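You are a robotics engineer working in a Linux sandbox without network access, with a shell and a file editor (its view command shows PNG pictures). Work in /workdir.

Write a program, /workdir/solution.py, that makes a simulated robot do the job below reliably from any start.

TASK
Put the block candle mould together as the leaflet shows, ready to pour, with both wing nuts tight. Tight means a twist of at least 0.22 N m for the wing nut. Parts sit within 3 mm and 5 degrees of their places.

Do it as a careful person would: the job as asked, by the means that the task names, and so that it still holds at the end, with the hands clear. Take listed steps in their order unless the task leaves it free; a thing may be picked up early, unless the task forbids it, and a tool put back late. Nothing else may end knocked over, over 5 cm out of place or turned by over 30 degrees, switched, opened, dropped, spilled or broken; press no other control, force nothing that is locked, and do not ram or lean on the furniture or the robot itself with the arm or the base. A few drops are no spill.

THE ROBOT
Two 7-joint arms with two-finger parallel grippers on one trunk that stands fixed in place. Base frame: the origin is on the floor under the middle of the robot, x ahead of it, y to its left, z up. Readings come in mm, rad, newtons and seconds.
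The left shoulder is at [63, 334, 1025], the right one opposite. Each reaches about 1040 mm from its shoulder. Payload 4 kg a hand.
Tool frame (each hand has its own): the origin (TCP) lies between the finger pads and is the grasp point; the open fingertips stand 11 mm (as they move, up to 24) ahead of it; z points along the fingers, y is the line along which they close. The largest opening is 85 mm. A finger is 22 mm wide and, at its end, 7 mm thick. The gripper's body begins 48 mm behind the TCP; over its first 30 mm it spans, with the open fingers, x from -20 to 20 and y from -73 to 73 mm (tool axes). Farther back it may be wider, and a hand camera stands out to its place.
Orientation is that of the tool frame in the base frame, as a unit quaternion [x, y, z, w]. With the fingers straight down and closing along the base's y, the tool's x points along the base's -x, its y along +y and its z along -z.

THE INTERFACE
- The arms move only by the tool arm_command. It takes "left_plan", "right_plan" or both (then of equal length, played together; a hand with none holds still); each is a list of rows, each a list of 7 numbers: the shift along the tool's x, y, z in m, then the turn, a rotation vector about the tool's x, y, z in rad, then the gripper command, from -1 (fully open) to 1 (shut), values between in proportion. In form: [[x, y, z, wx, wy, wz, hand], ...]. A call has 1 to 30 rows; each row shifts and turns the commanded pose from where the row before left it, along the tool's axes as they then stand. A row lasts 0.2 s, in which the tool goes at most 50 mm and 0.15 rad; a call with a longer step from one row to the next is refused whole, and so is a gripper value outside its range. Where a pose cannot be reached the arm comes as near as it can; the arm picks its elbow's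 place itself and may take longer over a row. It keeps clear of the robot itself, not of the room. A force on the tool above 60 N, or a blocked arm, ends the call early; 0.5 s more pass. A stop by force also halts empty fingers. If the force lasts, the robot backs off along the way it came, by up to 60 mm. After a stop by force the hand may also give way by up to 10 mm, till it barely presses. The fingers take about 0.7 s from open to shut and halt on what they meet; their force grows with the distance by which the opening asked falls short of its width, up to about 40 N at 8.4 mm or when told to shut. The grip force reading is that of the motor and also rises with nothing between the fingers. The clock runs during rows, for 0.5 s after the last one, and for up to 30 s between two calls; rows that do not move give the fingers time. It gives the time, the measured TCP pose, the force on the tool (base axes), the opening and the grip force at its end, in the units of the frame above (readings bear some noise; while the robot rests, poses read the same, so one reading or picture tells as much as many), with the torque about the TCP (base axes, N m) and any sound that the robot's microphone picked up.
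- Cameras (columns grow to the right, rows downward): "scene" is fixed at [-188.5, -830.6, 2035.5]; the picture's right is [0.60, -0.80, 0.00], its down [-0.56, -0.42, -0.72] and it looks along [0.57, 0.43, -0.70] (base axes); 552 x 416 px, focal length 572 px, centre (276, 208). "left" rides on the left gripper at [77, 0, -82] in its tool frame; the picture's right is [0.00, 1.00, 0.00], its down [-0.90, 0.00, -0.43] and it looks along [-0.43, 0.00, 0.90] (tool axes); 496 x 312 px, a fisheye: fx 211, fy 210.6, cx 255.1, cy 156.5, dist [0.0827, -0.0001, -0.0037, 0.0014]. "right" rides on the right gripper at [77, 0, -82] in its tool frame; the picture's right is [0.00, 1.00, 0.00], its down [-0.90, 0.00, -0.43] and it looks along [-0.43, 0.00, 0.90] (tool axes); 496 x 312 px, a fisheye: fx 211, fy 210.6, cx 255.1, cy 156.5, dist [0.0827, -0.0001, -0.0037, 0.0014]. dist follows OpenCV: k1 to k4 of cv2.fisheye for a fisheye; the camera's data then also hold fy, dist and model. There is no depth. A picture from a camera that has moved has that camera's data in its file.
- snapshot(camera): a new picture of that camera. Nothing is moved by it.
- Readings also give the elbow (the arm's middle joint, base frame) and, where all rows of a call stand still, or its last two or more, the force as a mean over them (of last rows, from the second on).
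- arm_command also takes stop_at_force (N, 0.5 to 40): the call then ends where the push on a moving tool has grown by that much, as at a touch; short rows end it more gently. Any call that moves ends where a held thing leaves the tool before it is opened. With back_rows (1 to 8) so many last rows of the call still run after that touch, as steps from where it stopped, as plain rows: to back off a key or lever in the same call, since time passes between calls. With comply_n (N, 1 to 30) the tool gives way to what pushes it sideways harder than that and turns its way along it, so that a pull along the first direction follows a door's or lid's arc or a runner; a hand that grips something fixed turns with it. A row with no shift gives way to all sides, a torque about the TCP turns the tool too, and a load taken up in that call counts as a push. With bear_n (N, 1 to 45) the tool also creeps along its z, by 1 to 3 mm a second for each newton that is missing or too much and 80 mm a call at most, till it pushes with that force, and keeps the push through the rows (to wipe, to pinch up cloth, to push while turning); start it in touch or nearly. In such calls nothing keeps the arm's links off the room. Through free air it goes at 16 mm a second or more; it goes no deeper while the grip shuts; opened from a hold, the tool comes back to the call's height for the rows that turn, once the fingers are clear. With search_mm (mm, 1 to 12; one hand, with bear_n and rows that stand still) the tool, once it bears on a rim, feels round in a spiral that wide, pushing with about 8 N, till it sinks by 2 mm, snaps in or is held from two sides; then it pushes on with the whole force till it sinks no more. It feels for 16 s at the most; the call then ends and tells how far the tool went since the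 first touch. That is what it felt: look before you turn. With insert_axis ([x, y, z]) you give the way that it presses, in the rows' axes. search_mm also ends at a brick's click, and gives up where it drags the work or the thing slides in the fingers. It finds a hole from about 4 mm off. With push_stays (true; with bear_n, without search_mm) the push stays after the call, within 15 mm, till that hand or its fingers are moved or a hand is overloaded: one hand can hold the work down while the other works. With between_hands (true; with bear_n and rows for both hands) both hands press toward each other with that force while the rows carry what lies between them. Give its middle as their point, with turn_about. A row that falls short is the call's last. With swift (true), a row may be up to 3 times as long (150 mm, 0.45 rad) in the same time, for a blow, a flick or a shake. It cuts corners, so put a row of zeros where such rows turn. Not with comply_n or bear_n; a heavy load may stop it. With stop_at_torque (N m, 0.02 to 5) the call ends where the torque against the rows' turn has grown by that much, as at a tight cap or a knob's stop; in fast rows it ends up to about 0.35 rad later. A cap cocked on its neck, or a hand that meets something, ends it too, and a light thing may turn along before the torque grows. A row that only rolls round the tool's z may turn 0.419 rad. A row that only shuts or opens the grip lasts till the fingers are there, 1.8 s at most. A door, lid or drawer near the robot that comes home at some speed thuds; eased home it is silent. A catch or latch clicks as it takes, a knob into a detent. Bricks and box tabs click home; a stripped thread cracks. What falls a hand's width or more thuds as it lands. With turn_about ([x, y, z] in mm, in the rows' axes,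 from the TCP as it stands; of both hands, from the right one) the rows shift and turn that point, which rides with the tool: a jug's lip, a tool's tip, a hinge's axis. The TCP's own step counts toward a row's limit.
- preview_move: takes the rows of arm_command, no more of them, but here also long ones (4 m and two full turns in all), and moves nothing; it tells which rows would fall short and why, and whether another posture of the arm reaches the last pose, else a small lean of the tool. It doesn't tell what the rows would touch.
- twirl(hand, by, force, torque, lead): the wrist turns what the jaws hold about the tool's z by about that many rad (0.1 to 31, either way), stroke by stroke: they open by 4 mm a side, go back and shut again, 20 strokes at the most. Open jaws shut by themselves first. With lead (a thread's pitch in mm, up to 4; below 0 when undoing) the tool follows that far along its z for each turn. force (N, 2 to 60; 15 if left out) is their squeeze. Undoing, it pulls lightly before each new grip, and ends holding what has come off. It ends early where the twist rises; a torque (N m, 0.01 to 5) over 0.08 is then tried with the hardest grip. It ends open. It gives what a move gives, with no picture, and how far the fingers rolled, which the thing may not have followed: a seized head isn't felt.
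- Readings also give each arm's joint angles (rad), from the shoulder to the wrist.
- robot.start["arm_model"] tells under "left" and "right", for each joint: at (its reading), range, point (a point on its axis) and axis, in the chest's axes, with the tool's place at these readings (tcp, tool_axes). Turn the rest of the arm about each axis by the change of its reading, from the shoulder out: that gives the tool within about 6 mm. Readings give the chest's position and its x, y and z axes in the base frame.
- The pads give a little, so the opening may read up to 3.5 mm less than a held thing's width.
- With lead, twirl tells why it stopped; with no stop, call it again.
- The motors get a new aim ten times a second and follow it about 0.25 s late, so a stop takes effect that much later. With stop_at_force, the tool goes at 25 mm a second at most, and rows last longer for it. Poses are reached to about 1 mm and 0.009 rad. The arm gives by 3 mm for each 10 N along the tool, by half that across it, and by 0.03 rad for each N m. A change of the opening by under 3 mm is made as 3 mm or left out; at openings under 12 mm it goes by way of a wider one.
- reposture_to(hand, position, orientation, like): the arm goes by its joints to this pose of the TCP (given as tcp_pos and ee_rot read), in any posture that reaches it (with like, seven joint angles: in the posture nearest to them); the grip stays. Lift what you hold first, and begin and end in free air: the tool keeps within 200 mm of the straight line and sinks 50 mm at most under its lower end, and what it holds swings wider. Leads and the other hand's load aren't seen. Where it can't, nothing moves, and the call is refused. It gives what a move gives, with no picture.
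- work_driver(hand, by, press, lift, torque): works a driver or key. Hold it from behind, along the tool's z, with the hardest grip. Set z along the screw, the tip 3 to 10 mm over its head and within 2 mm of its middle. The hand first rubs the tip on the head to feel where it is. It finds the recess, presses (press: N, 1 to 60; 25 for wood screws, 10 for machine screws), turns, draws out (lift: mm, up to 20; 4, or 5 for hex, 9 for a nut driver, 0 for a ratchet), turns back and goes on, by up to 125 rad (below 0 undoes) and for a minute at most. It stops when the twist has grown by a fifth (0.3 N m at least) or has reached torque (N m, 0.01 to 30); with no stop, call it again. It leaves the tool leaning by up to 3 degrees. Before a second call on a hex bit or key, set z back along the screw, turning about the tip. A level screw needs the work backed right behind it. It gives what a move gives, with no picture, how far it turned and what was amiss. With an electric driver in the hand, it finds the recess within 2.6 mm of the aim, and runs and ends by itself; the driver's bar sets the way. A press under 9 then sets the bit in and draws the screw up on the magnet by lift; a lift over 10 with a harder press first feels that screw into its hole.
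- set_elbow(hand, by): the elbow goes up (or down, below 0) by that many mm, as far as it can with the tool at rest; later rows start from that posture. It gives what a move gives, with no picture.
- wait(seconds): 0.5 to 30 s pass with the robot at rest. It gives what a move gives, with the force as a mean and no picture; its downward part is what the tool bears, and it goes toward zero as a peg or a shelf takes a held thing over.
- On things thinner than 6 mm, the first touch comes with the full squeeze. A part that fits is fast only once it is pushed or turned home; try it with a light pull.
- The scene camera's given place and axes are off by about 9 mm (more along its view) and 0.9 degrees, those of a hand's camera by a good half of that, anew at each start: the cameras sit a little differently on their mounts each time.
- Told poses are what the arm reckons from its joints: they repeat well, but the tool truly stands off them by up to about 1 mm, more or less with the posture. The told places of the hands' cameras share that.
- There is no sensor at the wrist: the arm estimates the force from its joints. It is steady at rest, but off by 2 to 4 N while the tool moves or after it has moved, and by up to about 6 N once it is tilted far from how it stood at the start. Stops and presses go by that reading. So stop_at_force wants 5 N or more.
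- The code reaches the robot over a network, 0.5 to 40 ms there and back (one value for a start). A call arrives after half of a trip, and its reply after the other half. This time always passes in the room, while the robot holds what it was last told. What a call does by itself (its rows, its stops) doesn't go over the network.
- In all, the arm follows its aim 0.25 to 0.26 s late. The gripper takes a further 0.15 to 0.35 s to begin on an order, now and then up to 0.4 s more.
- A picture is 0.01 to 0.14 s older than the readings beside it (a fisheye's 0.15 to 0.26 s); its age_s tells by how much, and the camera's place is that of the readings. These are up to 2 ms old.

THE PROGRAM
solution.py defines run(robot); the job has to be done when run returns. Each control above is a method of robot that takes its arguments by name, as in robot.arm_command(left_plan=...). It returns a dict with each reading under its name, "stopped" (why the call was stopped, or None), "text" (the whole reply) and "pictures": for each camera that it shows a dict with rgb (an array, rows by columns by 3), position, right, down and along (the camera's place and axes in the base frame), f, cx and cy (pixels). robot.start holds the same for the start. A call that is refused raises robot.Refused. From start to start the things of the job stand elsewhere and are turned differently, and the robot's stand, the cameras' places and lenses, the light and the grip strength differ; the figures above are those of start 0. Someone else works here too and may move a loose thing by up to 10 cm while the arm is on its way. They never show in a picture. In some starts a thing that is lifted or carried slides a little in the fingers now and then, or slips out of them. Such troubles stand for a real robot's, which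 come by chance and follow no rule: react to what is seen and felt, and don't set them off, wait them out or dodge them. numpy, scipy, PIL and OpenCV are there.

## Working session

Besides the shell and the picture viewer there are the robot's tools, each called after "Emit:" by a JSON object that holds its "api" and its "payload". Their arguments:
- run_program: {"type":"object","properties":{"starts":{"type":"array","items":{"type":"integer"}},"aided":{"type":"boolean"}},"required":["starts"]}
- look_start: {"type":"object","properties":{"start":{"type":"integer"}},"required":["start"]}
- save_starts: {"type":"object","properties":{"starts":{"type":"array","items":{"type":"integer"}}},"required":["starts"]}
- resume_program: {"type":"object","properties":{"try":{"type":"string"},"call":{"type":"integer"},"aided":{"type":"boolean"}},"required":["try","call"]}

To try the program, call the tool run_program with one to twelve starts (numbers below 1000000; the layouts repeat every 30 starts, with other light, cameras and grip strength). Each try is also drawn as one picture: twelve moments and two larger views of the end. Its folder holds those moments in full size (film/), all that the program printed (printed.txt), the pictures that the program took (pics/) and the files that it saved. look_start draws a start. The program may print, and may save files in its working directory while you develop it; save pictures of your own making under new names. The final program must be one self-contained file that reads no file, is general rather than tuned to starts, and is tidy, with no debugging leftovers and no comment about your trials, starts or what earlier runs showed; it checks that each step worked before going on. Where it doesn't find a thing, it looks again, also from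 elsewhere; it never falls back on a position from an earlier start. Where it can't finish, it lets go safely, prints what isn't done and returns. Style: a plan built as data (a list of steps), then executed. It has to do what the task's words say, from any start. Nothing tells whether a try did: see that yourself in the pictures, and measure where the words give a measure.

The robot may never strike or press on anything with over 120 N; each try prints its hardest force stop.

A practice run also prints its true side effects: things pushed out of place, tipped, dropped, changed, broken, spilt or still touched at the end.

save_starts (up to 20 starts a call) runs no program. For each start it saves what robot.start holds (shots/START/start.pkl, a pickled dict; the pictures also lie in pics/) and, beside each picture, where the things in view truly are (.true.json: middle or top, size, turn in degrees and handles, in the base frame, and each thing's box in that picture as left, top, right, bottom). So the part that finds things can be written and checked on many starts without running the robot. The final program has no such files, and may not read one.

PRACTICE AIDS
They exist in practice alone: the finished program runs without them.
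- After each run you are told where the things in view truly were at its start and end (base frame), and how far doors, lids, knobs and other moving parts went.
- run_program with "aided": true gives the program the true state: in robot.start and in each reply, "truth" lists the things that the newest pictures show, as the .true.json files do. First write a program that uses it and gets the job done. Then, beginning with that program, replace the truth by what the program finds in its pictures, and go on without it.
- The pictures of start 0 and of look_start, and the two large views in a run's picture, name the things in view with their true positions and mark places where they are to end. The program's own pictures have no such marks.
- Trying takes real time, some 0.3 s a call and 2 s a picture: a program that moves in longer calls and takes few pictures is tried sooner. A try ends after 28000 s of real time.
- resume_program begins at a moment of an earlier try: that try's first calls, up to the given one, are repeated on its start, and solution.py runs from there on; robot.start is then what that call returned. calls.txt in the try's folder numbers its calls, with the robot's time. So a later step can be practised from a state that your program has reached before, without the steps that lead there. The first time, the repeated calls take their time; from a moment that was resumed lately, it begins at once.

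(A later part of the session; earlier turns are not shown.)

```bash
cd /workdir && cat src/c_vision.py
```

```text
# ------------------------------------------------------------------------ vision

CAMERA = frame(77, 0, -82) @ twist([0, 0, 0, 0, -25.5, 0]) @ frame(yaw=90)
CAMERA_PLAY = (6, 6, 6, 0.6, 0.6, 0.6)
ARM_PLAY = 0.35
UPRIGHT = (10, 10, 0, 0, 0, 10)
LEVELS = (0, 8, 16)  # heights of the flat things on which a part may come to stand
NUDGES = twist([(x, y, 0, 0, 0, turn) for x, y, turn in product(range(-3, 4), range(-3, 4), range(-6, 7, 2))])
CONFIRMED = 0.42     # least share of a part's edges that must show where its model has them, ...
LIKELY = 0.5         # ... that share where nothing was known of its pose, ...
SURE = 0.64          # ... and the share at which a search goes no further


def fingertip(opening):
    """How far the fingertips stand ahead of the TCP."""
    return np.sqrt(57.5 ** 2 - (opening / 2 - 5.7) ** 2) - 33


def finger_boxes(opening):
    half, tip = opening / 2, fingertip(opening)
    rows = ((11, half, half + 7, tip - 38, tip), (11, half + 7, half + 13.5, tip - 44, tip - 6),
            (19.5, half + 1, half + 33, tip - 50, tip - 44), (19.5, half - 5, half + 33, tip - 57, tip - 50),
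            (19.5, 0.55 * half + 3, half + 38, -58, tip - 57), (19.5, 0, 22, -58, -49), (19.5, 0, 71, -92, -58))
    return np.array([box(-x, x, k * y0, k * y1, z0, z1) for x, y0, y1, z0, z1 in rows for k in (1, -1)])


@dataclass(frozen=True)
class Slide:
    """A way in which a held part may have moved between the pads."""
    play: tuple              # left to the fit, as in Vision.fit
    sinkings: tuple = (0,)   # mm, and ...
    rolls: tuple = (0,)      # ... degrees about the tool's x ...
    pitches: tuple = (0,)    # ... and y, that are tried first
    credit: float = 1        # how readily it is believed


FIRM = Slide((1, 0.7, 0.5, 0.03, 0.03, 0.1))
SUNK = Slide((1, 0.7, 1, 0.03, 0.3, 0.1), np.arange(-5, 9.1, 0.5), credit=0.9)
TURNED = Slide((1.5, 0.7, 1.5, 0.3, 2, 0.5), range(-5, 10), pitches=range(-16, 17), credit=0.75)
SWUNG = Slide((0.7, 0.5, 1, 1, 1, 0.1), rolls=np.arange(-2, 2.1, 0.5), pitches=np.arange(-10, 10.1, 0.5), credit=0.85)


@dataclass(eq=False)
class Part:
    name: str
    shape: Shape
    grips: tuple = ()
    slides: tuple = ()                     # the first may happen at any time, the others on the way
    level: float = 0                       # height over the table at which it is kept
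    lift: float = 5                        # how far it must go straight up when it is taken
    soft: bool = False
    stands: bool = True                    # it can stand on its own foot ...
    reversible: bool = False               # ... and is the same upside down
    pose: Optional[np.ndarray] = None      # in the base frame; in the tool frame while it is held
    held: bool = False

    def __post_init__(self):
        self.free_shape = self.shape

    def leans(self):
        return self.pose is not None and tilt(self.pose) > 1

    @contextmanager
    def supposed(self, pose):
        """Reckon for a while as if the part were at another pose."""
        pose, self.pose = self.pose, pose
        yield
        self.pose = pose

    def middle(self, pose):
        """The pivot, for Vision.fit, at the part's middle that has the axes of the base frame."""
        return np.linalg.inv(pose) @ frame(*apply(pose, [self.shape.middle])[0])

    def gripped(self, grip):
        """Its shape in a grip: a soft part shrinks along the line on which the fingers close."""
        if not self.soft:
            return self.shape
        axis = int(grip.yaws[0] == 0)
        scale = np.ones(6)
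        scale[axis] = grip.width / np.ptp(self.shape.solids[..., axis])
        return replace(self.shape, edges=self.shape.edges * scale, solids=self.shape.solids * scale[:3])


class View:
    """A picture of the hand camera, with the tool's pose and opening when it was taken."""

    def __init__(self, picture, tool, opening):
        self.lens = {key: picture[key] for key in ("f", "fy", "cx", "cy", "dist")}
        self.image = np.asarray(picture["rgb"], np.float32)
        self.tool, self.fingers = tool, finger_boxes(opening)
        smooth = blurred(self.image, 0.7)
        across, down = (cv2.Sobel(smooth, -1, k, 1 - k, scale=1 / 8) for k in (1, 0))
        self.slopes = np.dstack([(across * across).sum(2), 2 * (across * down).sum(2), (down * down).sum(2)])

    def project(self, points):
        """Pixels of points that are given in the camera's frame."""
        lens, radius = self.lens, np.hypot(points[..., 0], points[..., 1]) + 1e-9
        angle = np.arctan2(radius, points[..., 2]).clip(0, 1.5)
        bent = angle * np.polyval([*lens["dist"][::-1], 1], angle * angle) / radius
        return np.stack([lens["cx"] + lens["f"] * bent * points[..., 0],
                         lens["cy"] + lens["fy"] * bent * points[..., 1]], -1)

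    def covers(self, pixels):
        middle = np.array([self.lens["cx"], self.lens["cy"]])
        return ((pixels > 3) & (pixels < np.array(self.image.shape[1::-1]) - 4)).all(-1) & (
            np.linalg.norm(pixels - middle, axis=-1) < 1.05 * self.lens["f"])

    def silhouette(self, pose, solid):
        """Which pixels lie on or next to a box that has some pose in the camera's frame."""
        points, mask = apply(pose, skin([solid], 20)), np.zeros(self.image.shape[:2], np.uint8)
        points = points[points[:, 2] > 0.2 * np.linalg.norm(points, axis=1)]
        if len(points):
            cv2.fillConvexPoly(mask, cv2.convexHull(np.int32(self.project(points))), 1)
        return cv2.dilate(mask, np.ones((5, 5))) > 0

    def normals(self, points, directions):
        along = self.project(points + 0.1 * directions) - self.project(points)
        length = np.linalg.norm(along, axis=-1, keepdims=True) + 1e-12
        return along[..., ::-1] * (-1, 1) / length, length[..., 0] * 10

    def nearest_edges(self, pixels, normals, span):
        """Offset along each normal to the likeliest edge within span pixels, and its strength."""
        steps = np.arange(-span - 1, span + 1.01, 0.25)
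        probes = pixels[:, None] + steps[:, None] * normals[:, None]
        profile = sum(sample(self.image, probes + k * normals[:, None, ::-1] * (-1, 1), cv2.INTER_CUBIC)
                      for k in (-1, 0, 1)) / 3
        slope, steps = np.linalg.norm(profile[:, 4:] - profile[:, :-4], axis=2), steps[3:-3]
        before, here, after = slope[:, :-2], slope[:, 1:-1], slope[:, 2:]
        merit = np.sqrt(here) * (here >= before) * (here >= after) * np.exp(-(steps / span) ** 2)
        best = np.arange(len(pixels)), merit.argmax(1)
        bend = np.minimum(before[best] - 2 * here[best] + after[best], -1e-6)
        offset = steps[best[1]] + np.clip(0.125 * (before[best] - after[best]) / bend, -0.2, 0.2)
        return offset, here[best] * (merit[best] > 0)


def blurred(image, radius):
    return cv2.GaussianBlur(np.float32(image), (0, 0), radius)


def sample(image, pixels, mode=cv2.INTER_LINEAR):
    return cv2.remap(image, pixels.astype(np.float32), None, mode, borderMode=cv2.BORDER_REPLICATE)


class Vision:
    """Finds parts in views, and learns how the camera truly sits on the hand."""

    def __init__(self, parts):
        self.parts, self.mount, self.chance = parts, CAMERA, np.random.default_rng(0)

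    def standing(self, but=None):
        return [part for part in self.parts if part is not but and part.pose is not None and not part.held]

    def room(self, points, but=None):
        """Least distance from some points to the parts that stand about."""
        return min((distance(apply(np.linalg.inv(part.pose), points), part.shape.solids)
                    for part in self.standing(but)), default=np.inf)

    def is_free(self, part, pose):
        return self.room(apply(pose, part.shape.solids.mean(1)), but=part) > 0

    def from_camera(self, view, part, pose):
        return np.linalg.inv(self.mount if part.held else view.tool @ self.mount) @ pose

    def pixels(self, view, part, pose, points):
        return view.project(apply(self.from_camera(view, part, pose), points[:, :3]))

    def in_sight(self, view, part, pose, points):
        """Which of a part's points are hidden by neither the fingers nor any part."""
        seen = self.from_camera(view, part, pose)
        points = apply(seen, points[:, :3])
        clear = view.covers(view.project(points))
        screens = [(np.linalg.inv(self.mount), view.fingers), (seen, part.shape.solids)]
        screens += [(self.from_camera(view, other, other.pose), other.shape.solids)
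                    for other in self.parts if other is not part and other.pose is not None]
        for place, solids in screens:
            back = np.linalg.inv(place)
            clear[clear] = ~screened(apply(back, points[clear]), back[:3, 3], solids)
        return clear

    def visible_edges(self, view, part, pose):
        """Points on the edges that show in a view, with the edges' normals in the picture."""
        seen = self.from_camera(view, part, pose)
        edges = part.shape.outline(np.linalg.inv(seen)[:3, 3])
        points = apply(seen, edges[:, :3])
        normals, stretch = view.normals(points, edges[:, 3:] @ seen[:3, :3].T)
        keep = self.in_sight(view, part, pose, edges) & (stretch * np.linalg.norm(points, axis=1) > 0.2 * view.lens["f"])
        return edges[keep, :3], normals[keep]

    def painted(self, view, part):
        """How strongly each pixel has the part's colour.  Brass is told from other yellow things by their places."""
        colour = part.shape.paint(*view.image.transpose(2, 0, 1)).clip(0)
        for other in self.standing(part):
            if other.shape.paint is part.shape.paint is yellow:
                rim = np.vstack([other.shape.outside[:, :3] - (0, 0, depth) for depth in (0, 14)])
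                cv2.fillConvexPoly(colour, cv2.convexHull(np.int32(self.pixels(view, other, other.pose, rim))), 0)
        return colour

    def plan_map(self, part, views, grid, height):
        """The part's colour as the views show it on a level plane; a view counts most where it looks straight down."""
        points = np.dstack([grid, np.full(grid.shape[:2], height)])
        total, weights = 0, 0
        for view in views:
            camera = view.tool @ self.mount
            seen = apply(np.linalg.inv(camera), points)
            pixels = view.project(seen)
            weight = view.covers(pixels) * ((camera[2, 3] - height) / np.linalg.norm(seen, axis=2)) ** 4
            total, weights = total + weight * sample(self.painted(view, part), pixels), weights + weight
        return np.float32(total / np.where(weights > 0.01, weights, np.nan))

    def guesses(self, part, views, area, level, count=6):
        """Free upright poses within an area (x0, x1, y0, y1) at which the part's colour pattern shows best."""
        shape, cell = part.shape, part.shape.cell
        marks = np.vstack([shape.inside, shape.outside])[:, :3]
        signs = np.r_[[1 / len(shape.inside)] * len(shape.inside), [-1 / len(shape.outside)] * len(shape.outside)]
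        radius = np.hypot(*marks.T[:2]).max()
        rim, apart = int(radius / cell) + 2, int(max(5, radius / cell / 6))
        rows, columns = int((area[1] - area[0]) / cell), int((area[3] - area[2]) / cell)
        grid = (np.dstack(np.mgrid[-rim:rows + rim, -rim:columns + rim]) * cell + (area[0], area[2]))
        heights = np.round(marks[:, 2] / 4) * 4
        maps = {z: self.plan_map(part, views, grid, TABLE + level + z) for z in set(heights)}
        best, best_yaw = np.full((rows, columns), -1, np.float32), np.zeros((rows, columns))
        for yaw in np.arange(0, shape.period, min(8, np.degrees(1.5 * cell / radius))):
            score = np.zeros_like(best)
            shifts = np.round(apply(frame(yaw=yaw), marks)[:, :2] / cell).astype(int) + rim
            for (i, j), z, sign in zip(shifts, heights, signs):
                score = cv2.scaleAdd(maps[z][i:i + rows, j:j + columns], sign, score)
            best_yaw[score > best] = yaw
            best = np.fmax(best, score)
        found = []
        while len(found) < count and best.max() > 0.7 * shape.contrast:
            i, j = np.unravel_index(best.argmax(), best.shape)
            pose = frame(area[0] + i * cell, area[2] + j * cell, TABLE + level, best_yaw[i, j])
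            best[max(i - apart, 0):i + apart + 1, max(j - apart, 0):j + apart + 1] = -1
            if self.is_free(part, pose):
                found.append(pose)
        return found

    def sweep(self, part, views, pose, poses):
        """Of some poses near one, that which puts the part's edges on those in the pictures."""
        total = np.zeros(len(poses))
        for view in views:
            points, normals = self.visible_edges(view, part, pose)
            if len(points):
                slopes = sample(view.slopes, self.pixels(view, part, poses, points))
                x, y = normals.T
                strength = np.sqrt((slopes * np.stack([x * x, x * y, y * y], 1)).sum(2).clip(0))
                total += (strength / (strength + 12)).sum(1)
        return poses[total.argmax()] if total.any() else pose

    def fit(self, part, views, pose, play, spans=(2.5, 1.5, 1.5), prior=None, pivot=np.eye(4), calibrate=False):
        """Least-squares fit of the part's edges.  play tells how far the part may be expected to
        have shifted and turned from the prior, at the pivot.  To calibrate, the camera's mount is fitted too."""
        prior = pose if prior is None else prior
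        spread = np.r_[play, np.multiply(CAMERA_PLAY, calibrate), [ARM_PLAY * (len(views) > 1)] * 3 * len(views)]
        stiffness = 1 / np.maximum(spread, 1e-4) ** 2
        for span in spans:
            rows = [self.misfits(part, view, pose, span, pivot, k, len(views)) for k, view in enumerate(views)]
            slopes, errors, trust = (np.concatenate(column) for column in zip(*rows))
            drift = np.r_[difference(prior @ pivot, pose @ pivot), difference(CAMERA, self.mount) * calibrate,
                          np.zeros(3 * len(views))]
            step = np.zeros(len(spread))
            for _ in range(8):
                weight = 4 * trust / (1 + ((errors - slopes @ step) / (0.25 * span)) ** 2)
                step = np.linalg.solve(slopes.T @ (weight[:, None] * slopes) + np.diag(stiffness),
                                       slopes.T @ (weight * errors) - stiffness * drift)
            pose = pose @ pivot @ twist(step[:6]) @ np.linalg.inv(pivot)
            if calibrate:
                self.mount = self.mount @ twist(step[6:12])
        return pose

    def misfits(self, part, view, pose, span, pivot=np.eye(4), index=0, count=1):
        """For each edge point: how its pixel moves with the unknowns, how far off it is, and its weight."""
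        points, normals = self.visible_edges(view, part, pose)
        slopes = np.zeros((len(points), 12 + 3 * count))
        if not len(points):
            return slopes, np.zeros(0), np.zeros(0)
        seen = self.from_camera(view, part, pose)
        placed = apply(seen, points)
        pixels = view.project(placed)
        errors, strength = view.nearest_edges(pixels, normals, span)
        pull = np.stack([((view.project(placed + 0.01 * e) - pixels) * normals).sum(1) * 100 for e in np.eye(3)], 1)
        own, lever = pull @ (seen @ pivot)[:3, :3], apply(np.linalg.inv(pivot), points)
        slopes[:, :12] = np.hstack([own, np.radians(np.cross(lever, own)), -pull, np.radians(np.cross(pull, placed))])
        slopes[:, 12 + 3 * index:15 + 3 * index] = pull
        return slopes, errors, np.clip((strength - 4) / 20, 0, 1)

    def hits(self, part, views, pose):
        """For each visible edge point, how well the pictures confirm it."""
        rows = [self.misfits(part, view, pose, 1.5) for view in views]
        return np.concatenate([(np.abs(errors) < 0.8) * np.minimum(2 * trust, 1) for _, errors, trust in rows])

    def match(self, part, views, pose):
        """Share of the part's visible edges that the pictures confirm; 0 if too few are visible."""
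        hits = self.hits(part, views, pose)
        return hits.mean() if len(hits) >= 12 else 0.0

    def support(self, part, views, pose):
        """How many more of the part's edge points the pictures confirm than they would by chance."""
        return max((self.hits(part, views, pose) - 1 / 3).sum(), 0)

    def colour(self, part, views, pose):
        """Mean paint on the part less that beside it, as a multiple of the least that is expected."""
        means = []
        for marks in (part.shape.inside, part.shape.outside):
            values = []
            for view in views:
                pixels = self.pixels(view, part, pose, marks)
                values.extend(sample(self.painted(view, part), pixels[None])[0][view.covers(pixels)])
            means.append(np.mean(values) if values else 0.0)
        return (means[0] - means[1]) / part.shape.contrast

    def calibrate(self, part, close, wide):
        """Fit a part and the camera's mount together, from several starts; tell whether all the views then agree."""
        mount, options = self.mount, []
        for shift in [(0, 0, 0), *product((-5, 5), (-5, 5), (-7, 7))]:
            self.mount = mount @ frame(*shift)
            pose = frame(*(wide[0].tool @ (self.mount - mount))[:2, 3]) @ part.pose
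            pose = self.fit(part, close, pose, UPRIGHT, (8, 6, 4, 3, 2), calibrate=True)
            options.append((self.match(part, close, pose), pose, self.mount))
        _, pose, self.mount = max(options, key=lambda option: option[0])
        part.pose = self.fit(part, close + wide, pose, UPRIGHT, (3, 2, 1.5, 1.5), calibrate=True)
        return min(self.match(part, views, part.pose) for views in [wide, *zip(close)]) > CONFIRMED

    def refined(self, part, views, pose):
        """A pose made exact, in the same stance, in the two views nearest to it; and how sure it is (0 if not at all)."""
        views = sorted(views, key=lambda view: np.hypot(*(view.tool @ self.mount - pose)[:2, 3]))[:2]
        pivot = part.middle(pose)
        pose = self.sweep(part, views, pose, pose @ pivot @ NUDGES @ np.linalg.inv(pivot))
        pose = self.fit(part, views, pose, UPRIGHT, pivot=pivot)
        match, colour = self.match(part, views, pose), self.colour(part, views, pose) if tilt(pose) < 1 else 1
        return pose, match * colour * (match > CONFIRMED and colour > 0.7)

    def surest(self, part, views, poses):
        """The surest of some poses, made exact; None if the pictures confirm none of them."""
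        pose, merit = max((self.refined(part, views, pose) for pose in poses), key=lambda pair: pair[1],
                          default=(None, 0))
        return pose if merit else None

    def find(self, part, views, area):
        """Set the pose of a part that is as it was, or stands upright within an area; tell whether it was found."""
        level = part.level if part.pose is None else part.pose[2, 3] - TABLE
        poses = [] if part.leans() else self.guesses(part, views, area, level)
        pose = self.surest(part, views, poses + ([] if part.pose is None else [part.pose]))
        if pose is None:
            return False
        if not part.leans():
            turn = heading(pose) - (-90 if part.pose is None else heading(part.pose))
            pose = pose @ frame(yaw=wrapped(turn, part.shape.period) - turn)
            if part.shape.period == 360:
                pose = max((pose @ frame(yaw=yaw) for yaw in (0, 90, 180, 270)),
                           key=lambda turned: self.match(part, views, turned))
        part.pose = pose
        return True


class Search:
    """The search, in some views, for a part that may lie in any stance."""

    def __init__(self, vision, part, views):
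        self.vision, self.part, self.views = vision, part, views
        self.cameras = [np.linalg.inv(view.tool @ vision.mount) for view in views]
        self.colours, self.edges = zip(*(self.evidence(view) for view in views))
        filling = part.shape.filling(60, vision.chance)
        self.centre = frame(*(filling.min(0) + filling.max(0)) / 2)
        self.filling = filling - self.centre[:3, 3]
        self.outline = vision.chance.permutation(part.shape.outline((200, 0, 50)))[:80, :3] - self.centre[:3, 3]
        self.radius = np.sqrt((self.filling ** 2).sum(1).mean())

    def evidence(self, view):
        """How much each pixel stands out by the part's colour, and by lying on an edge; 0 where that can't tell."""
        vision, scale = self.vision, max(2 * self.part.shape.contrast, 0.15)
        free = view.covers(np.dstack(np.indices(view.image.shape[:2])[::-1]))
        for solid in view.fingers[:10]:
            free &= ~view.silhouette(np.linalg.inv(vision.mount), solid)
        paint, bare, known = vision.painted(view, self.part), free.copy(), np.zeros(free.shape, np.float32)
        for other in vision.standing(self.part):
            for solid in other.shape.solids[[tint in (None, self.part.shape.paint) for tint in other.shape.tints]]:
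                mask = free & view.silhouette(vision.from_camera(view, other, other.pose), solid)
                if mask.any():
                    known[mask], bare[mask] = known[mask].clip(np.percentile(paint[mask], 75)), False
        table = blurred(paint * bare, 25) / (blurred(bare, 25) + 1e-3)
        colour = np.tanh((paint - np.maximum(table, known)) / scale - 0.5)
        alike = ((known - np.median(paint[bare])) / (2 * scale)).clip(0, 1)
        edge = 1 - 12 / (12 + np.sqrt(view.slopes[..., 0] + view.slopes[..., 2]))
        return np.maximum(colour, colour * (1 - alike)) * free, (edge - blurred(edge, 5)) * free

    def spots(self, area, count):
        """The free points over an area at which the views agree most on the part's colour."""
        grid = np.mgrid[area[0]:area[1]:4, area[2]:area[3]:4, TABLE + 5:TABLE + 150:5]
        points = grid.reshape(3, len(grid[0]), -1).transpose(1, 2, 0)
        scores = sum(np.sqrt(sample(blurred(colour.clip(0), 0.6 * self.radius), view.project(apply(camera, points))))
                     for view, camera, colour in zip(self.views, self.cameras, self.colours))
        found = []
        for _ in range(10 * count):
            point = points[np.unravel_index(scores.argmax(), scores.shape)]
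            taken = self.vision.room(point[None], but=self.part) < 3
            scores[np.linalg.norm(points - point, axis=2) < self.radius * (2 - taken) + 10] = 0
            found += [] if taken else [point]
            if len(found) == count:
                break
        return found

    def leads(self, area):
        """Points that are worth a closer look: where the part seems to stand upright, and where its colour shows."""
        vision, part = self.vision, self.part
        pose = vision.surest(part, self.views, vision.guesses(part, self.views, area, part.level))
        return ([] if pose is None else [(pose @ self.centre)[:3, 3]]) + self.spots(area, 3)

    def scores(self, poses, blur):
        """How well some poses of the part's centre fill the coloured pixels and lie on edges."""
        total = 0
        for view, camera, colour, edge in zip(self.views, self.cameras, self.colours, self.edges):
            seen = camera @ poses.reshape(-1, 4, 4)
            pixels = view.project(apply(seen, self.filling))
            spread = pixels - pixels.mean(1, keepdims=True)
            size = np.sqrt(np.linalg.det(spread.transpose(0, 2, 1) @ spread)) / len(self.filling)
            size *= (np.linalg.norm(seen[:, :3, 3], axis=1) / view.lens["f"] / self.radius) ** 2
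            total += 3 * size * sample(blurred(colour, blur), pixels).mean(1)
            total += 2 * sample(blurred(edge, blur), view.project(apply(seen, self.outline))).mean(1)
        return total.reshape(poses.shape[:-2])

    def jitters(self, count, spread):
        return twist(np.vstack([np.zeros(6), self.vision.chance.normal(0, spread, (count, 6)) * (3, 3, 3, 8, 8, 8)]))

    def stances(self, spot):
        """The likeliest poses of the centre near a spot: the best of many at random, all unlike, then bettered."""
        chance, period = self.vision.chance, self.part.shape.period
        turns = Rotation.from_quat(chance.normal(size=(6000, 4))).as_rotvec(degrees=True)
        poses = twist(np.hstack([chance.normal(spot, 0.2 * self.radius, (6000, 3)), turns]))
        scores, kept = self.scores(poses, 1.5), []
        for _ in range(16):
            kept.append(poses[scores.argmax()])
            along, _, up = (poses[:, :3, :3] * kept[-1][:3, :3]).sum(1).T
            scores[(up > 0.87) & ((period == ROUND) | ((along if period == 360 else abs(along)) > 0.8))] = -np.inf
        kept = np.array(kept)
        for spread, blur in ((1, 1.5), (0.7, 1.2), (0.5, 1), (0.35, 0.8), (0.2, 0.6)):
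            poses = kept[:, None] @ self.jitters(200, spread)
            kept = poses[np.arange(len(kept)), self.scores(poses, blur).argmax(1)]
        return kept

    def fitted(self, centre):
        """The part's exact pose near one of its centre, and its merit."""
        vision, part, views, back = self.vision, self.part, self.views, np.linalg.inv(self.centre)
        pose = centre @ back
        for spread in (0.5, 0.25):
            pose = vision.sweep(part, views, pose, pose @ self.centre @ self.jitters(400, spread) @ back)
        pose = vision.fit(part, views, pose, (5, 5, 5, 10, 10, 10), pivot=self.centre)
        score = max(self.scores(pose @ self.centre, 0.6), 0.3)
        return pose, score * vision.support(part, views, pose) * vision.is_free(part, pose)

    def rested(self, pose):
        """The pose in its plainest form: exactly upright if it nearly is, and not rolled if the part is round."""
        vision, shape = self.vision, self.part.shape
        if self.part.reversible and tilt(pose) > 90:
            pose = pose @ frame(*shape.middle) @ twist([0, 0, 0, 180, 0, 0]) @ frame(*-shape.middle)
        if shape.period == ROUND:
            pose = pose @ frame(yaw=np.degrees(np.arctan2(pose[2, 1], pose[2, 0])))
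        upright = straightened(pose, shape.middle)
        upright[2, 3] = TABLE + min((self.part.level, *LEVELS), key=lambda z: abs(TABLE + z - upright[2, 3]))
        near = shape.shift(pose, upright) < 4
        upright = vision.refined(self.part, self.views, upright)[0]
        upright = vision.fit(self.part, self.views, upright, UPRIGHT)
        gain = vision.match(self.part, self.views, pose) - vision.match(self.part, self.views, upright)
        return upright if near or tilt(pose) < 20 and gain < 0.03 else pose

    def best(self, area):
        """The part's likeliest pose within an area, and the share of its edges that the pictures confirm."""
        vision, part = self.vision, self.part
        starts = [pose for spot in self.spots(area, 2) for pose in self.stances(spot)]
        starts = sorted(starts, key=lambda pose: -self.scores(pose, 0.6))[:12]
        starts += [pose @ self.centre for pose in vision.guesses(part, self.views, area, part.level, 2)]
        pose, merit = max(map(self.fitted, starts), key=lambda pair: pair[1], default=(None, 0))
        return (self.rested(pose), vision.match(part, self.views, pose)) if merit else (None, 0)
```

```bash
cd /workdir && cat src/d_arm.py
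```

```text
# --------------------------------------------------------------------------- arm

OPEN = 85.0
SHOULDER = np.array([60.0, -330.0, 1025.0])
UPPER_ARM, FOREARM = 420.7, 314.4
WRIST = 309.5        # from the wrist to the TCP
BEND = 113.0         # how far the wrist may bend, a little short of its stop
REACH = 724.0        # from the shoulder to the wrist, a little short of a straight arm
NEAR = 340.0         # least level distance between the two, lest the arm has to swing round
SWING = 125.0        # how far the camera's side may be turned from facing away from the shoulder
CRUISE = 155.0       # height over the table at which the hand and its load pass over the parts
ELBOW_UP = [0, 0.5, 0, 1, 0, 1.6, 0]
HAND = skin([box(-57, -33, -23, 23, -123, -82), box(36, 75, -15, 15, -127, -101), box(61, 104, -25, 25, -119, -80),
             box(-38, 38, -38, 38, -131, -100), box(-48, 73, -48, 48, -220, -128), box(-48, 48, -48, 48, -340, -220)], 9)


@lru_cache(maxsize=None)
def hand_points(opening):
    fingers = finger_boxes(opening)
    return np.vstack([skin(fingers[:4], 4), skin(fingers[4:], 8), HAND])


def bearing(pose):
    """Direction from the shoulder to a pose."""
    return np.degrees(np.arctan2(*(pose[:3, 3] - SHOULDER)[1::-1]))


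def tool_yaw(tool):
    return np.degrees(np.arctan2(tool[0, 1], -tool[1, 1]))


def within_reach(tool):
    """The pose, shifted level towards or away from the shoulder as far as the arm demands."""
    x, y, z = (tool @ (0, 0, -WRIST, 1))[:3] - SHOULDER
    excess = 1 - np.clip(np.hypot(x, y), NEAR, np.sqrt(max(REACH ** 2 - z ** 2, NEAR ** 2))) / np.hypot(x, y)
    return frame(-excess * x, -excess * y) @ tool


def wrist_bend(tool):
    """The angle between the forearm and the fingers when the elbow is up."""
    x, y, z = (tool @ (0, 0, -WRIST, 1))[:3] - SHOULDER
    level, span = np.hypot(x, y), np.linalg.norm((x, y, z))
    slope = np.arctan2(z, level) - np.arccos(min((span ** 2 + FOREARM ** 2 - UPPER_ARM ** 2) / (2 * span * FOREARM), 1))
    return np.degrees(np.arccos(tool[:3, 2] @ (x / level * np.cos(slope), y / level * np.cos(slope), np.sin(slope))))


def reachable(tool):
    """The hand is within reach, comes from above with its fingers level, and is neither turned nor bent too far."""
    return (tool[2, 2] < -0.48 and abs(tool[2, 1]) < 0.45 and abs(wrapped(tool_yaw(tool) - bearing(tool))) <= SWING
            and offset(within_reach(tool), tool) < 0.1 and wrist_bend(tool) < BEND)


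def ascent(tool, points, cruise=CRUISE):
    """Poses that take the tool up until some points of its own are all at the cruising height."""
    rise = max(TABLE + cruise - apply(tool, points)[:, 2].min(), 0)
    return [tool] + [within_reach(raised(tool, height)) for height in np.linspace(0, rise, int(rise / 12) + 2)[1:]]


def crossing(start, end):
    """Poses from one to another that never turn the camera's side to the robot."""
    turn = tool_yaw(end) - tool_yaw(start)
    rest = difference(frame(yaw=turn) @ start, end)[3:]
    poses = []
    for share in np.linspace(0, 1, int(max(offset(start, end) / 40, abs(turn) / 8)) + 2)[1:]:
        pose = frame(yaw=share * turn) @ start @ twist([0, 0, 0, *share * rest])
        pose[:3, 3] = start[:3, 3] + share * (end - start)[:3, 3]
        poses.append(within_reach(pose))
    return poses


class Arm:
    """One arm: its latest readings, and its moves."""

    def __init__(self, robot, side):
        self.robot, self.side, self.opening = robot, side, OPEN
        self.loaded = 0                        # the width of what is lifted, if anything is
        self.read(robot.start)

    def read(self, reply):
        self.tool = frame(*reply[f"{self.side}_tcp_pos"])
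        self.tool[:3, :3] = Rotation.from_quat(reply[f"{self.side}_ee_rot"]).as_matrix()
        self.width, self.torque = reply[f"{self.side}_grip_width"], reply[f"{self.side}_ft_torque"][2]

    def play(self, steps, **limits):
        """Run steps of the tool; tell whether one of the given limits ended them."""
        rows = [[*np.divide(step[:3], 1000).tolist(), *np.radians(step[3:]).tolist(), float(1 - 2 * self.opening / OPEN)]
                for step in steps]
        for first in range(0, len(rows), 30):
            reply = self.robot.arm_command(**{f"{self.side}_plan": rows[first:first + 30]}, **limits)
            self.read(reply)
            if "left the tool" in (reply["stopped"] or "") or self.width < min(self.loaded - 1.5, self.opening + 1):
                self.loaded = 0
                raise Slipped("the part slipped out of the fingers")
            if reply["stopped"]:
                if not limits:
                    raise Blocked(reply["stopped"])
                return True
        return False

    def move(self, *poses, stride=35, turn=8, **limits):
        """Go through some poses, by at most stride mm and turn degrees a row."""
        steps, loaded = [], self.loaded
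        for start, end in zip((self.tool, *poses), poses):
            whole = difference(start, end)
            count = int(max(np.linalg.norm(whole[:3]) / stride, np.linalg.norm(whole[3:]) / turn)) + 1
            marks = start @ twist(np.linspace(0, 1, count + 1)[:, None] * whole)
            steps += [difference(a, b) for a, b in zip(marks, marks[1:])]
        try:
            return self.play(steps, **limits)
        except Slipped:
            if loaded:
                raise
        # The fingers have only left something that they pressed on.
        nearest = np.argmin([offset(self.tool, pose) for pose in poses])
        return self.move(*poses[nearest:], stride=stride, turn=turn, **limits)

    def settle(self, goal, tolerance=0.3):
        """Go to a pose nearby, and take out what the arm falls short of it."""
        self.move(goal, stride=10)
        for _ in range(5):
            error = difference(self.tool, goal)
            if np.hypot(*(goal - self.tool)[:2, 3]) < tolerance and np.linalg.norm(error[3:]) < tolerance:
                break
            if offset(self.tool, goal) > 5:
                raise Blocked("the arm can't reach the part's place")
            self.play([0.7 * error, np.zeros(6)])

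    def wiggle(self):
        """Bear down lightly and feel round in a small spiral, till what is held sinks."""
        self.play([np.zeros(6)] * 3, bear_n=8, search_mm=2, insert_axis=(-self.tool[2, :3]).tolist())

    def grip(self, opening):
        opening = float(np.clip(opening, 0, OPEN))
        if opening != self.opening:
            self.opening = opening
            self.play([np.zeros(6)])

    def rest(self):
        self.read(self.robot.wait(seconds=0.5))

    def reposture(self, goal):
        """Go by the joints to a pose in free air, with the elbow high."""
        try:
            self.read(self.robot.reposture_to(hand=self.side, position=goal[:3, 3].tolist(), like=ELBOW_UP,
                                              orientation=Rotation.from_matrix(goal[:3, :3]).as_quat().tolist()))
        except self.robot.Refused as refusal:
            raise Blocked("the arm can't get where it has to go") from refusal

    def unfold(self, x, y):
        self.move(raised(self.tool, max(TABLE + 300 - self.tool[2, 3], 0)))
        self.reposture(frame(x, y, TABLE + 300) @ pointing(0, 0))

    def look(self):
        self.rest()
        return View(self.robot.snapshot(camera=self.side)["pictures"][self.side], self.tool, self.width)
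```

```bash
cd /workdir && cat src/e_grips.py
```

```text
# ------------------------------------------------------------------------- grips

@dataclass(frozen=True)
class Grip:
    """Two faces of a part on which the fingers can close."""
    width: float             # between the faces, when they are gripped
    low: float               # how low the fingertips go ...
    top: float               # ... and where the faces end, over the part's foot
    leans: tuple             # how far the hand may lean, the best first
    yaws: tuple = (0,)       # where it may lean to; the fingers close across that
    at: tuple = (0, 0)       # the middle between the faces
    spare: float = 14        # how much wider the fingers open to take the part ...
    slack: float = 5         # ... and to let it go
    squeeze: float = 11      # how much narrower they are told to shut

    def pads(self, lean, depth):
        """The tool's pose about a point that is to lie between the pads, their lowest corner this far under it."""
        slope, side = np.tan(np.radians(abs(lean))) + 1e-9, -1 if lean < 0 else 1
        back = (min(22 * np.cos(np.radians(lean)), depth / slope) - depth * slope) / 2
        return frame(-side * back, 0, -depth) @ pointing(0, lean) @ frame(side * 11, 0, -fingertip(self.width))

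    def tool(self, yaw, lean):
        """The tool's pose in the frame of the part as it stands upright."""
        return frame(*self.at, self.top, yaw) @ self.pads(lean, self.top - self.low)

    def tool_from_above(self, pose, yaw, lean, depth):
        """The tool's pose in the frame of the part as it lies at some pose."""
        faces = frame(*self.at, (self.low + self.top) / 2, yaw)
        x, _, z = (pose @ faces)[2, :3]
        return faces @ twist([0, 0, 0, 0, np.degrees(np.arctan2(x, z)), 0]) @ self.pads(lean, depth)


@dataclass(frozen=True)
class Seat:
    """Where a part belongs on the mould."""
    places: tuple            # poses on the base; it may take any that is free
    lead: float              # how high over its place it first meets anything
    period: float = 180      # the turn after which it sits just as well
    aside: tuple = (0, 0)    # it waits this far to the side till it is aimed
    ledge: float = 0         # there it touches down at this height, to tell how far it has sunk in the fingers
    short: float = 0         # it is let go this far over its place ...
    snug: float = 4          # ... or up to this much higher, if it sticks ...
    finish: Optional[Callable] = None      # ... and this takes it the rest of the way
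    drops: float = 0         # it drops this last bit by itself, so the fingers need no room there
    feel: float = 1.0        # spacing of the spots at which to feel for the way in
    swings: bool = False     # the part swings in the fingers, so they go back to the middle once its tip is in
    wiggles: int = 0         # at how many steps on its way it may have to be worked down
    skews: tuple = ()        # shifts and turns by which it may be left off its place, other than straight up
    landmark: bool = False   # its colour marks the mould from then on


@dataclass
class Hold:
    """A way to take a part and put it somewhere."""
    part: Part
    grip: Grip
    turn: float              # under which of its symmetries the part is taken
    tool: np.ndarray         # in the frame of the part so turned
    place: Optional[np.ndarray] = None     # in the frame of the mould's base
    cost: float = 0


def turns(period):
    return np.arange(0, 360, max(period, 30))


def cramp(vision, hold, pose, spare, lift):
    """How short of room the hand is on its way down to a hold on the part at some pose, and up again."""
    part, tool = hold.part, pose @ hold.tool
    if not (reachable(tool) and reachable(raised(tool, lift))):
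        return np.inf
    hand = hand_points(hold.grip.width + spare)
    elsewhere = None if np.allclose(pose, part.pose @ frame(yaw=hold.turn)) else part
    if apply(tool, hand)[:, 2].min() < TABLE + 0.4 or vision.room(apply(tool, hand), but=elsewhere) < 0.4:
        return np.inf
    load = apply(np.linalg.inv(hold.tool), skin(part.shape.solids, 8)) if lift else hand[:1]
    room = np.inf
    for step in ascent(raised(tool, 4), np.vstack([hand, load])):
        room = min(room, vision.room(apply(step, hand), but=elsewhere))
        if np.hypot(*(step - tool)[:2, 3]) > 0.5:
            room = min(room, vision.room(apply(step, load), but=part) - 3)
        if room < 2 or wrist_bend(step) > BEND:
            return np.inf
    return 1.5 * max(0, 7 - room)


def awkwardness(tool):
    return abs(wrapped(tool_yaw(tool) - bearing(tool))) / 45 + 10 * abs(tool[2, 1])


def holds(part):
    """All the ways to take a part where it stands or lies."""
    for (rank, grip), turn in product(enumerate(part.grips), turns(part.shape.period)):
        pose = part.pose @ frame(yaw=turn)
        for yaw in grip.yaws:
            tools = [(order, grip.tool(yaw, lean)) for order, lean in enumerate(grip.leans)]
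            if part.leans() and abs((pose @ frame(yaw=yaw))[2, 1]) < 0.4:
                tools += [(abs(lean) / 10 + order, grip.tool_from_above(pose, yaw, lean, depth))
                          for lean, (order, depth) in product(range(-40, 61, 10), enumerate((6, 4, 2.5, 1)))]
            for cost, tool in tools:
                if reachable(pose @ tool):
                    cost += 4 * rank + 3 * (yaw % 30 > 0) + awkwardness(pose @ tool)
                    yield Hold(part, grip, turn, tool, cost=cost)


def best_hold(vision, parts, base, places, lift=5, short=0):
    """The easiest way, with room at both ends, to take one of the parts to one of the places; None if there is none."""
    best = None
    for hold in sorted((hold for part in parts for hold in holds(part)), key=lambda option: option.cost):
        if best and hold.cost >= best.cost:
            break
        ends = [place for place in places if reachable(raised(base @ place @ hold.tool, short))]
        if ends:
            hold.cost += cramp(vision, hold, hold.part.pose @ frame(yaw=hold.turn), hold.grip.spare, hold.part.lift)
        for place in ends:
            cost, least = hold.cost + awkwardness(base @ place @ hold.tool), best.cost if best else np.inf
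            if cost < least:
                cost += cramp(vision, hold, raised(base @ place, short), hold.grip.slack, lift)
            if cost < least:
                best = replace(hold, place=place, cost=cost)
    return best


def ring_grips(x, y, height, **options):
    leans = (40, 35, 45, 30, 50, 25, 20, 10, 0)
    return Grip(x, 1.5, height, leans, (90,), (0, -7), **options), Grip(y, 1.5, height, leans, **options)


def kit():
    """The parts, in the order in which they are looked for."""
    leans = (25, 30, 35, 40, 20, 45, 10, 0)
    pinches = [Grip(2.8, 72, 90, (10, 5, 15, 0), (90, 270), (21.6, 0), spare=12, slack=10)]
    pinches += [Grip(2.8, 79, 90, leans, (yaw, yaw + 180), at, spare=12, slack=10)
                for yaw, at in ((90, (21.6, 0)), (0, (10, 16.6)), (0, (10, -16.6)))]
    rods = [Grip(12, low, low + 14, (45, 50, 40, 55), tuple(range(0, 360, 15)), (x, 0), spare=10, slack=10)
            for low in (36, 58) for x in (-ROD, ROD)]
    outsides = [Grip(36, 68, 84, (), (0, 180), (12, 0)), Grip(23, 68, 84, (), (90, 270), (11.5, 0))]
    hub = Grip(14, 1.5, 10, (35, 30, 40, 25, 45, 20, 10, 0), (0, -12, 12), slack=8)
    wings = Grip(36, 14, 18, (), (90,))
    head, shaft = Grip(11, 100, 112.5, (5, 10, 15, 20, 25, 30, 35)), Grip(3, 58, 62, ())
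    flat = (FIRM, SUNK, TURNED)
    return [
        Part("base", base_shape(), rods, lift=0),
        Part("leaflet", leaflet_shape()),
        Part("rack", rack_shape()),
        Part("seal", seal_shape(), ring_grips(54.5, 45, 11.6, spare=21, slack=13, squeeze=0), flat[:2], soft=True),
        Part("wide band", band_shape(30.8, 25.8, blue), ring_grips(61.6, 51.6, 14), flat, reversible=True),
        Part("narrow band", band_shape(27.8, 22.8, yellow), ring_grips(55.6, 45.6, 14), flat, reversible=True),
        *(Part("half", half_shape(), pinches + outsides, (FIRM, SUNK)) for _ in range(2)),
        Part("bridge", bridge_shape(), [Grip(24, 3, 10, (0, 10, 20), (0, 180), slack=8)], flat,
             level=16, lift=20, reversible=True),
        Part("funnel", funnel_shape(), [Grip(44.5, 54, 67, (20, 25, 30, 10, 35))], (FIRM,),
             level=30, lift=20, stands=False),
        Part("pin", pin_shape(), [head, shaft], (FIRM, SWUNG), level=12, lift=38, stands=False),
        *(Part("nut", nut_shape(), [hub, wings], flat, level=8, lift=20) for _ in range(2)),
    ]
```

```bash
cd /workdir && sed -n 1,330p src/f_job.py
```

```text
# --------------------------------------------------------------------------- job

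WORKSPACE = (490, 870, -640, 310)
NUT_REACH = 634.0    # level distance from the shoulder up to which an upright hand can turn a nut
NUT_TORQUE = 0.45    # N m
SEATED = 4.0         # as the pictures show it, no corner of a seated part is farther than this from its place
ATTEMPTS = 5
FEEL = np.array([(0, 0)] + [(radius * np.cos(angle), radius * np.sin(angle))
                            for radius, count in ((1, 6), (2, 10)) for angle in np.arange(count) * 2 * np.pi / count])


def around(point, radius=140):
    return point[0] - radius, point[0] + radius, point[1] - radius, point[1] + radius


class Job:
    """What is known of the parts, and the things that the right hand does with them."""

    def __init__(self, robot):
        self.arm, self.left_arm = Arm(robot, "right"), Arm(robot, "left")
        self.vision = Vision(kit())
        self.base = self.vision.parts[0]
        self.filled = []                       # places that are taken
        self.origin = None                     # where the held part came from

    # ---- moving

    def load(self):
        return next((part for part in self.vision.parts if part.held), None)

    def body(self):
        """Points on the hand and on what it holds, in the tool frame."""
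        part = self.load()
        carried = [apply(part.pose, skin(part.shape.solids, 8))] if part else []
        return np.vstack([hand_points(self.arm.opening), *carried])

    def way_up(self, tool):
        tops = [apply(part.pose, part.shape.solids[:, 1])[:, 2].max() for part in self.vision.standing() if part.grips]
        return ascent(tool, self.body(), max([CRUISE] + [top - TABLE + 15 for top in tops]))

    def rise(self):
        self.arm.move(*self.way_up(self.arm.tool)[1:])

    def travel(self, goal):
        """Go up, and across to the cruising height over a pose."""
        up, top = self.way_up(self.arm.tool), self.way_up(goal)[-1]
        self.arm.move(*up[1:], *(self.way_up(pose)[-1] for pose in crossing(up[-1], top)), stride=45, turn=8.5)
        if offset(self.arm.tool, top) > 5 or np.linalg.norm(difference(self.arm.tool, top)[3:]) > 3:
            self.arm.reposture(top)

    def descend(self, goal):
        """Come down to a pose, and tell whether the way was free."""
        way = [pose for pose in self.way_up(goal)[:0:-1] if pose[2, 3] < self.arm.tool[2, 3] + 1]
        return not self.arm.move(*way, goal, stride=12, stop_at_force=10)

    # ---- looking

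    def view_at(self, point, yaw=0, back=40, height=245, lean=25):
        """A picture from some way back of a point, with the hand facing it in the direction yaw."""
        goal = frame(*point[:2], TABLE + height, yaw) @ frame(-back) @ pointing(0, lean)
        goal[0, 3] = min(goal[0, 3], 700)
        with suppress(Blocked):
            self.travel(goal)
        return self.arm.look()

    def overview(self):
        return [self.view_at((600, y)) for y in (-510, -350, -190, -30, 130)]

    def side_views(self, point):
        return [self.view_at(point, bearing(frame(*point)) + yaw, 130, 165, 45) for yaw in (55, -55)]

    def sweeps(self, part):
        """Sets of views, each with the area that it shows, from near where a part was to all over the table."""
        if part.pose is not None:
            point = apply(part.pose, [part.shape.middle])[0]
            yield [self.view_at(point, bearing(part.pose) + yaw, back)
                   for yaw, back in ((-45, 120), (0, 60), (45, 120))], around(point, 170)
        yield self.overview(), WORKSPACE
        yield [self.view_at((640, y), height=215, lean=35) for y in range(200, -600, -130)], WORKSPACE

    def locate(self, part, views=()):
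        """Find a part in some views; failing that, search for it in others, in whatever stance it is."""
        vision = self.vision
        if views and vision.find(part, views, WORKSPACE if part.pose is None else around(part.pose[:2, 3])):
            return
        self.arm.grip(OPEN)
        for views, area in self.sweeps(part):
            if (part.pose is None or not part.slides) and vision.find(part, views, area):
                return
            if part.slides and self.inspect(part, Search(vision, part, views).leads(area)):
                return
        raise Trouble(f"the {part.name} can't be found")

    def inspect(self, part, spots):
        """Look closely at some spots till a part is surely found, else take the likeliest; False if none is likely."""
        found, best = None, LIKELY
        for spot in spots:
            views = [*self.side_views(spot), self.view_at(spot, height=190)]
            pose, match = Search(self.vision, part, views).best(around(spot, 45))
            if match > best:
                found, best = pose, match
            if best > SURE:
                break
        if found is not None:
            part.pose = found
        return found is not None

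    def update(self, target, view):
        """Check a part and those round it in a view, and tell whether any of them has been moved."""
        vision, before = self.vision, {part: part.pose for part in self.vision.standing()}
        for part in before:
            near = part is not target and np.hypot(*(part.pose - target.pose)[:2, 3]) < 200
            if near and vision.in_sight(view, part, part.pose, part.shape.inside).mean() > 0.6:
                if not vision.refined(part, [view], part.pose)[1]:
                    vision.find(part, [view], around(part.pose[:2, 3]))
        self.locate(target, [view])
        return any(part.shape.shift(part.pose, pose) > 7 for part, pose in before.items())

    def calibrate(self, wide):
        """Look at the base from all round to learn how the camera sits on the hand; tell whether that worked."""
        close = [self.view_at(self.base.pose[:2, 3], *where) for where in (
            (70, 10, 180, 15), (35, 30, 185, 40), (0, 0, 220, 25), (-35, 30, 185, 40), (-70, 10, 180, 15))]
        return self.vision.calibrate(self.base, close, wide)

    def survey(self):
        """Find the base, allowing for a camera that sits too far in or out, and then the other parts."""
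        vision, base = self.vision, self.base
        for wide, area, depth in ((*sweep, depth) for sweep in self.sweeps(base) for depth in (0, -10, 10)):
            vision.mount, base.pose = CAMERA @ frame(z=depth), None
            if vision.find(base, wide, area) and self.calibrate(wide):
                break
        else:
            raise Trouble("the base can't be found")
        for part in vision.parts[1:]:
            try:
                self.locate(part, wide)
            except Trouble:
                if part.grips:
                    raise

    def sight_load(self, view, slides):
        """Measure how the held part lies in the fingers, allowing for some ways to slide; tell whether it fits."""
        vision, part = self.vision, self.load()
        pads, down = frame(z=fingertip(self.arm.width) - 8), -view.tool[2, :3] * (1, 0, 1)
        options = []
        for slide in slides:
            moves = twist([(*sunk * down, roll, pitch, 0)
                           for sunk, roll, pitch in product(slide.sinkings, slide.rolls, slide.pitches)])
            pose = vision.sweep(part, [view], part.pose, pads @ moves @ np.linalg.inv(pads) @ part.pose)
            pose = vision.fit(part, [view], pose, slide.play, pivot=np.linalg.inv(part.pose) @ pads)
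            options.append((slide.credit * vision.support(part, [view], pose), pose))
        pose = max(options, key=lambda option: option[0])[1]
        if vision.match(part, [view], pose) > CONFIRMED:
            part.pose = pose
            return True
        return False

    def sight_base(self, view):
        """Make the pose of the mould exact, and tell whether it was still in its place."""
        vision, base = self.vision, self.base
        pose = vision.fit(base, [view], vision.sweep(base, [view], base.pose, base.pose @ NUDGES),
                          (1.5, 1.5, 0, 0, 0, 1), prior=base.pose)
        if vision.match(base, [view], pose) > CONFIRMED:
            base.pose = pose
            return True
        self.locate(base, [view])
        return False

    # ---- taking and leaving

    def take(self, hold):
        """Close the fingers on a part; False if things have moved, so that it has to be planned anew."""
        part, grip, arm = hold.part, hold.grip, self.arm
        part.pose = part.pose @ frame(yaw=hold.turn)
        arm.grip(OPEN)
        self.travel(part.pose @ hold.tool)
        if self.update(part, arm.look()):
            return False
        self.travel(part.pose @ hold.tool)
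        arm.grip(grip.width + grip.spare)
        if self.descend(within_reach(raised(part.pose @ hold.tool, 28))):
            view = arm.look()
            pose = self.vision.fit(part, [view], part.pose, (2, 2, 0, 0, 0, 2), pivot=part.middle(part.pose))
            if self.vision.match(part, [view], pose) > CONFIRMED:
                part.pose, goal = pose, pose @ hold.tool
                arm.settle(raised(goal, 20), tolerance=0.6)
                arm.move(goal, stride=4, stop_at_force=8)
                if offset(arm.tool, goal) < 2.5:
                    arm.grip(max(grip.width - grip.squeeze, 0))
                    if abs(arm.width - grip.width) < 3.5:
                        return True
                    arm.grip(grip.width + grip.spare)
        self.rise()
        self.locate(part)
        return False

    def lift(self, hold):
        part = hold.part
        self.origin = part.pose
        part.pose, part.held, self.arm.loaded = np.linalg.inv(self.arm.tool) @ part.pose, True, self.arm.width
        part.shape = part.gripped(hold.grip)

    def release(self, opening):
        part = self.load()
        part.pose, part.shape = self.arm.tool @ part.pose, part.free_shape
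        part.held, self.arm.loaded = False, 0
        self.arm.grip(opening)
        return part

    def set_down(self, pose, opening):
        """Lower the held part to a pose till it touches, and let go of it there."""
        goal = pose @ np.linalg.inv(self.load().pose)
        self.travel(goal)
        if self.descend(raised(goal, 12)):
            self.arm.move(raised(goal, -2), stride=2, stop_at_force=6)
        self.release(opening).pose = pose
        self.rise()

    def let_go(self):
        """Put back what is still held and take the hand up; return the part that was last in it, if any."""
        part, opening = self.load(), max(self.arm.opening, self.arm.width + 12)
        if part and self.arm.loaded:
            self.set_down(self.origin, opening)
        elif part:
            self.release(opening).pose[2, 3] = TABLE
        elif self.arm.opening < self.arm.width - 3:
            self.arm.grip(opening)
        self.rise()
        return part

    def stances(self, part):
        """Groups of ways to leave a part on the table that are upright, or nearer to that than it is."""
        yaws = [frame(yaw=heading(self.base.pose) + yaw) for yaw in (0, 90, 180, 270)]
        if part.stands:
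            yield yaws
        for tip in (20, 90, 115)[not part.stands:]:
            if tilt(part.pose) > tip + 45:
                tips = twist([(0, 0, 0, x, y, 0) for x, y in ((tip, 0), (-tip, 0), (0, tip), (0, -tip))])
                yield [yaw @ tipped for yaw, tipped in product(yaws, tips[:2] if tip < 45 else tips)]

    def free_poses(self, part, stances, count=40):
        """Poses in some stances on the free part of the table, the handiest first."""
        points, poses = skin(part.shape.solids, 8), []
        spots = sorted(product(range(545, 700, 30), range(-150, 200, 30)),
                       key=lambda spot: np.hypot(spot[0] - 580, spot[1] - self.base.pose[1, 3] - 180))
        for spot, stance in product(spots, stances):
            placed = apply(stance, points)
            pose = frame(*spot - placed[:, :2].mean(0), TABLE - placed[:, 2].min()) @ stance
            if len(poses) < count and self.vision.room(apply(pose, points), but=part) >= 13:
                poses.append(pose)
        return poses

    def righting(self, part, onward):
        """A hold that takes a part to a free spot, to be more upright there or fit to go onward; None if there is none."""
        for stances in self.stances(part):
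            poses = self.free_poses(part, stances)
            while hold := best_hold(self.vision, [part], np.eye(4), poses):
                with part.supposed(hold.place):
                    if part.leans() or onward([part]):
                        return hold
                poses = [pose for pose in poses if pose is not hold.place]
        return None

    def turning(self, part, onward):
        """A hold that takes a part as it lies to a free spot, turned so that it can go on from there if that is possible."""
        if tilt(part.pose) < 45:
            return None
        top, first = np.degrees(np.arctan2(part.pose[1, 2], part.pose[0, 2])), None
        for yaw in (150, 270, 120, 300, 180, 240, 210, 90, 330, 60, 0, 30):
            stances = [frame(yaw=yaw - top) @ part.pose @ frame(yaw=turn) for turn in turns(max(part.shape.period, 180))]
            if hold := best_hold(self.vision, [part], np.eye(4), self.free_poses(part, stances, 12)):
                first = first or hold
                with part.supposed(hold.place):
                    if onward([part]) or self.righting(part, onward):
                        return hold
        return first

    def dragging(self, part, onward):
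        """A pose of the shut fingertips on a part, and a shift that slides it to where it can be taken; or None."""
        vision, middle = self.vision, frame(*apply(part.pose, [part.shape.middle])[0])
        points, pusher = apply(raised(part.pose, 3), skin(part.shape.solids, 8)), Grip(0, 0, 0, ())
        tools = [middle @ frame(yaw=bearing(middle) + yaw) @ pusher.pads(lean, 0)
                 for lean, yaw in product((10, 20, 30, 40), (0, 30, -30, 60, -60, 90, -90))]
        for length, yaw in product((50, 90), (180, 210, 150, 240, 120, 270, 90)):
            shifts = [frame(*frame(yaw=bearing(middle) + yaw)[:2, 0] * length * share) for share in (0, 0.3, 0.6, 1)]
            if (shifts[-1] @ middle)[0, 3] < 545 or min(vision.room(apply(s, points), but=part) for s in shifts) < 1:
                continue
            with part.supposed(shifts[-1] @ part.pose):
                if not (onward([part]) or self.righting(part, onward) or self.turning(part, onward)):
                    continue
            for tool in tools:
                if all(reachable(s @ tool) and vision.room(apply(s @ tool, hand_points(0)), but=part) > 2 for s in shifts):
                    return tool, shifts[-1]
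        return None

    def drag(self, tool, shift):
        """Bear lightly on a part with the shut fingertips, and slide it along."""
        self.arm.grip(0)
        self.travel(tool)
        if self.descend(raised(tool, 25)):
            self.arm.move(raised(tool, -10), stride=2, stop_at_force=6)
            self.arm.move(shift @ self.arm.tool, stride=4, bear_n=8)
        self.rise()

    def make_room(self, parts, onward):
        """Move a part that can't go to the mould as it is to a free spot, in a stance that is nearer to that."""
        for part in parts:
            if hold := self.righting(part, onward) or self.turning(part, onward):
                if self.take(hold):
                    self.lift(hold)
                    self.set_down(hold.place, hold.grip.width + hold.grip.spare)
                    self.locate(part)
                return
            if way := self.dragging(part, onward):
                self.drag(*way)
                self.locate(part)
                return
        raise Trouble(f"there is no room to take the {parts[0].name}")

    # ---- fitting

    def aim(self, hold, seat):
        """Bring the held part over its place, correcting the way by what the camera shows; tell whether that worked."""
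        part = hold.part

        def hover():
            return self.base.pose @ hold.place @ frame(*seat.aside, seat.lead + 10) @ np.linalg.inv(part.pose)
```

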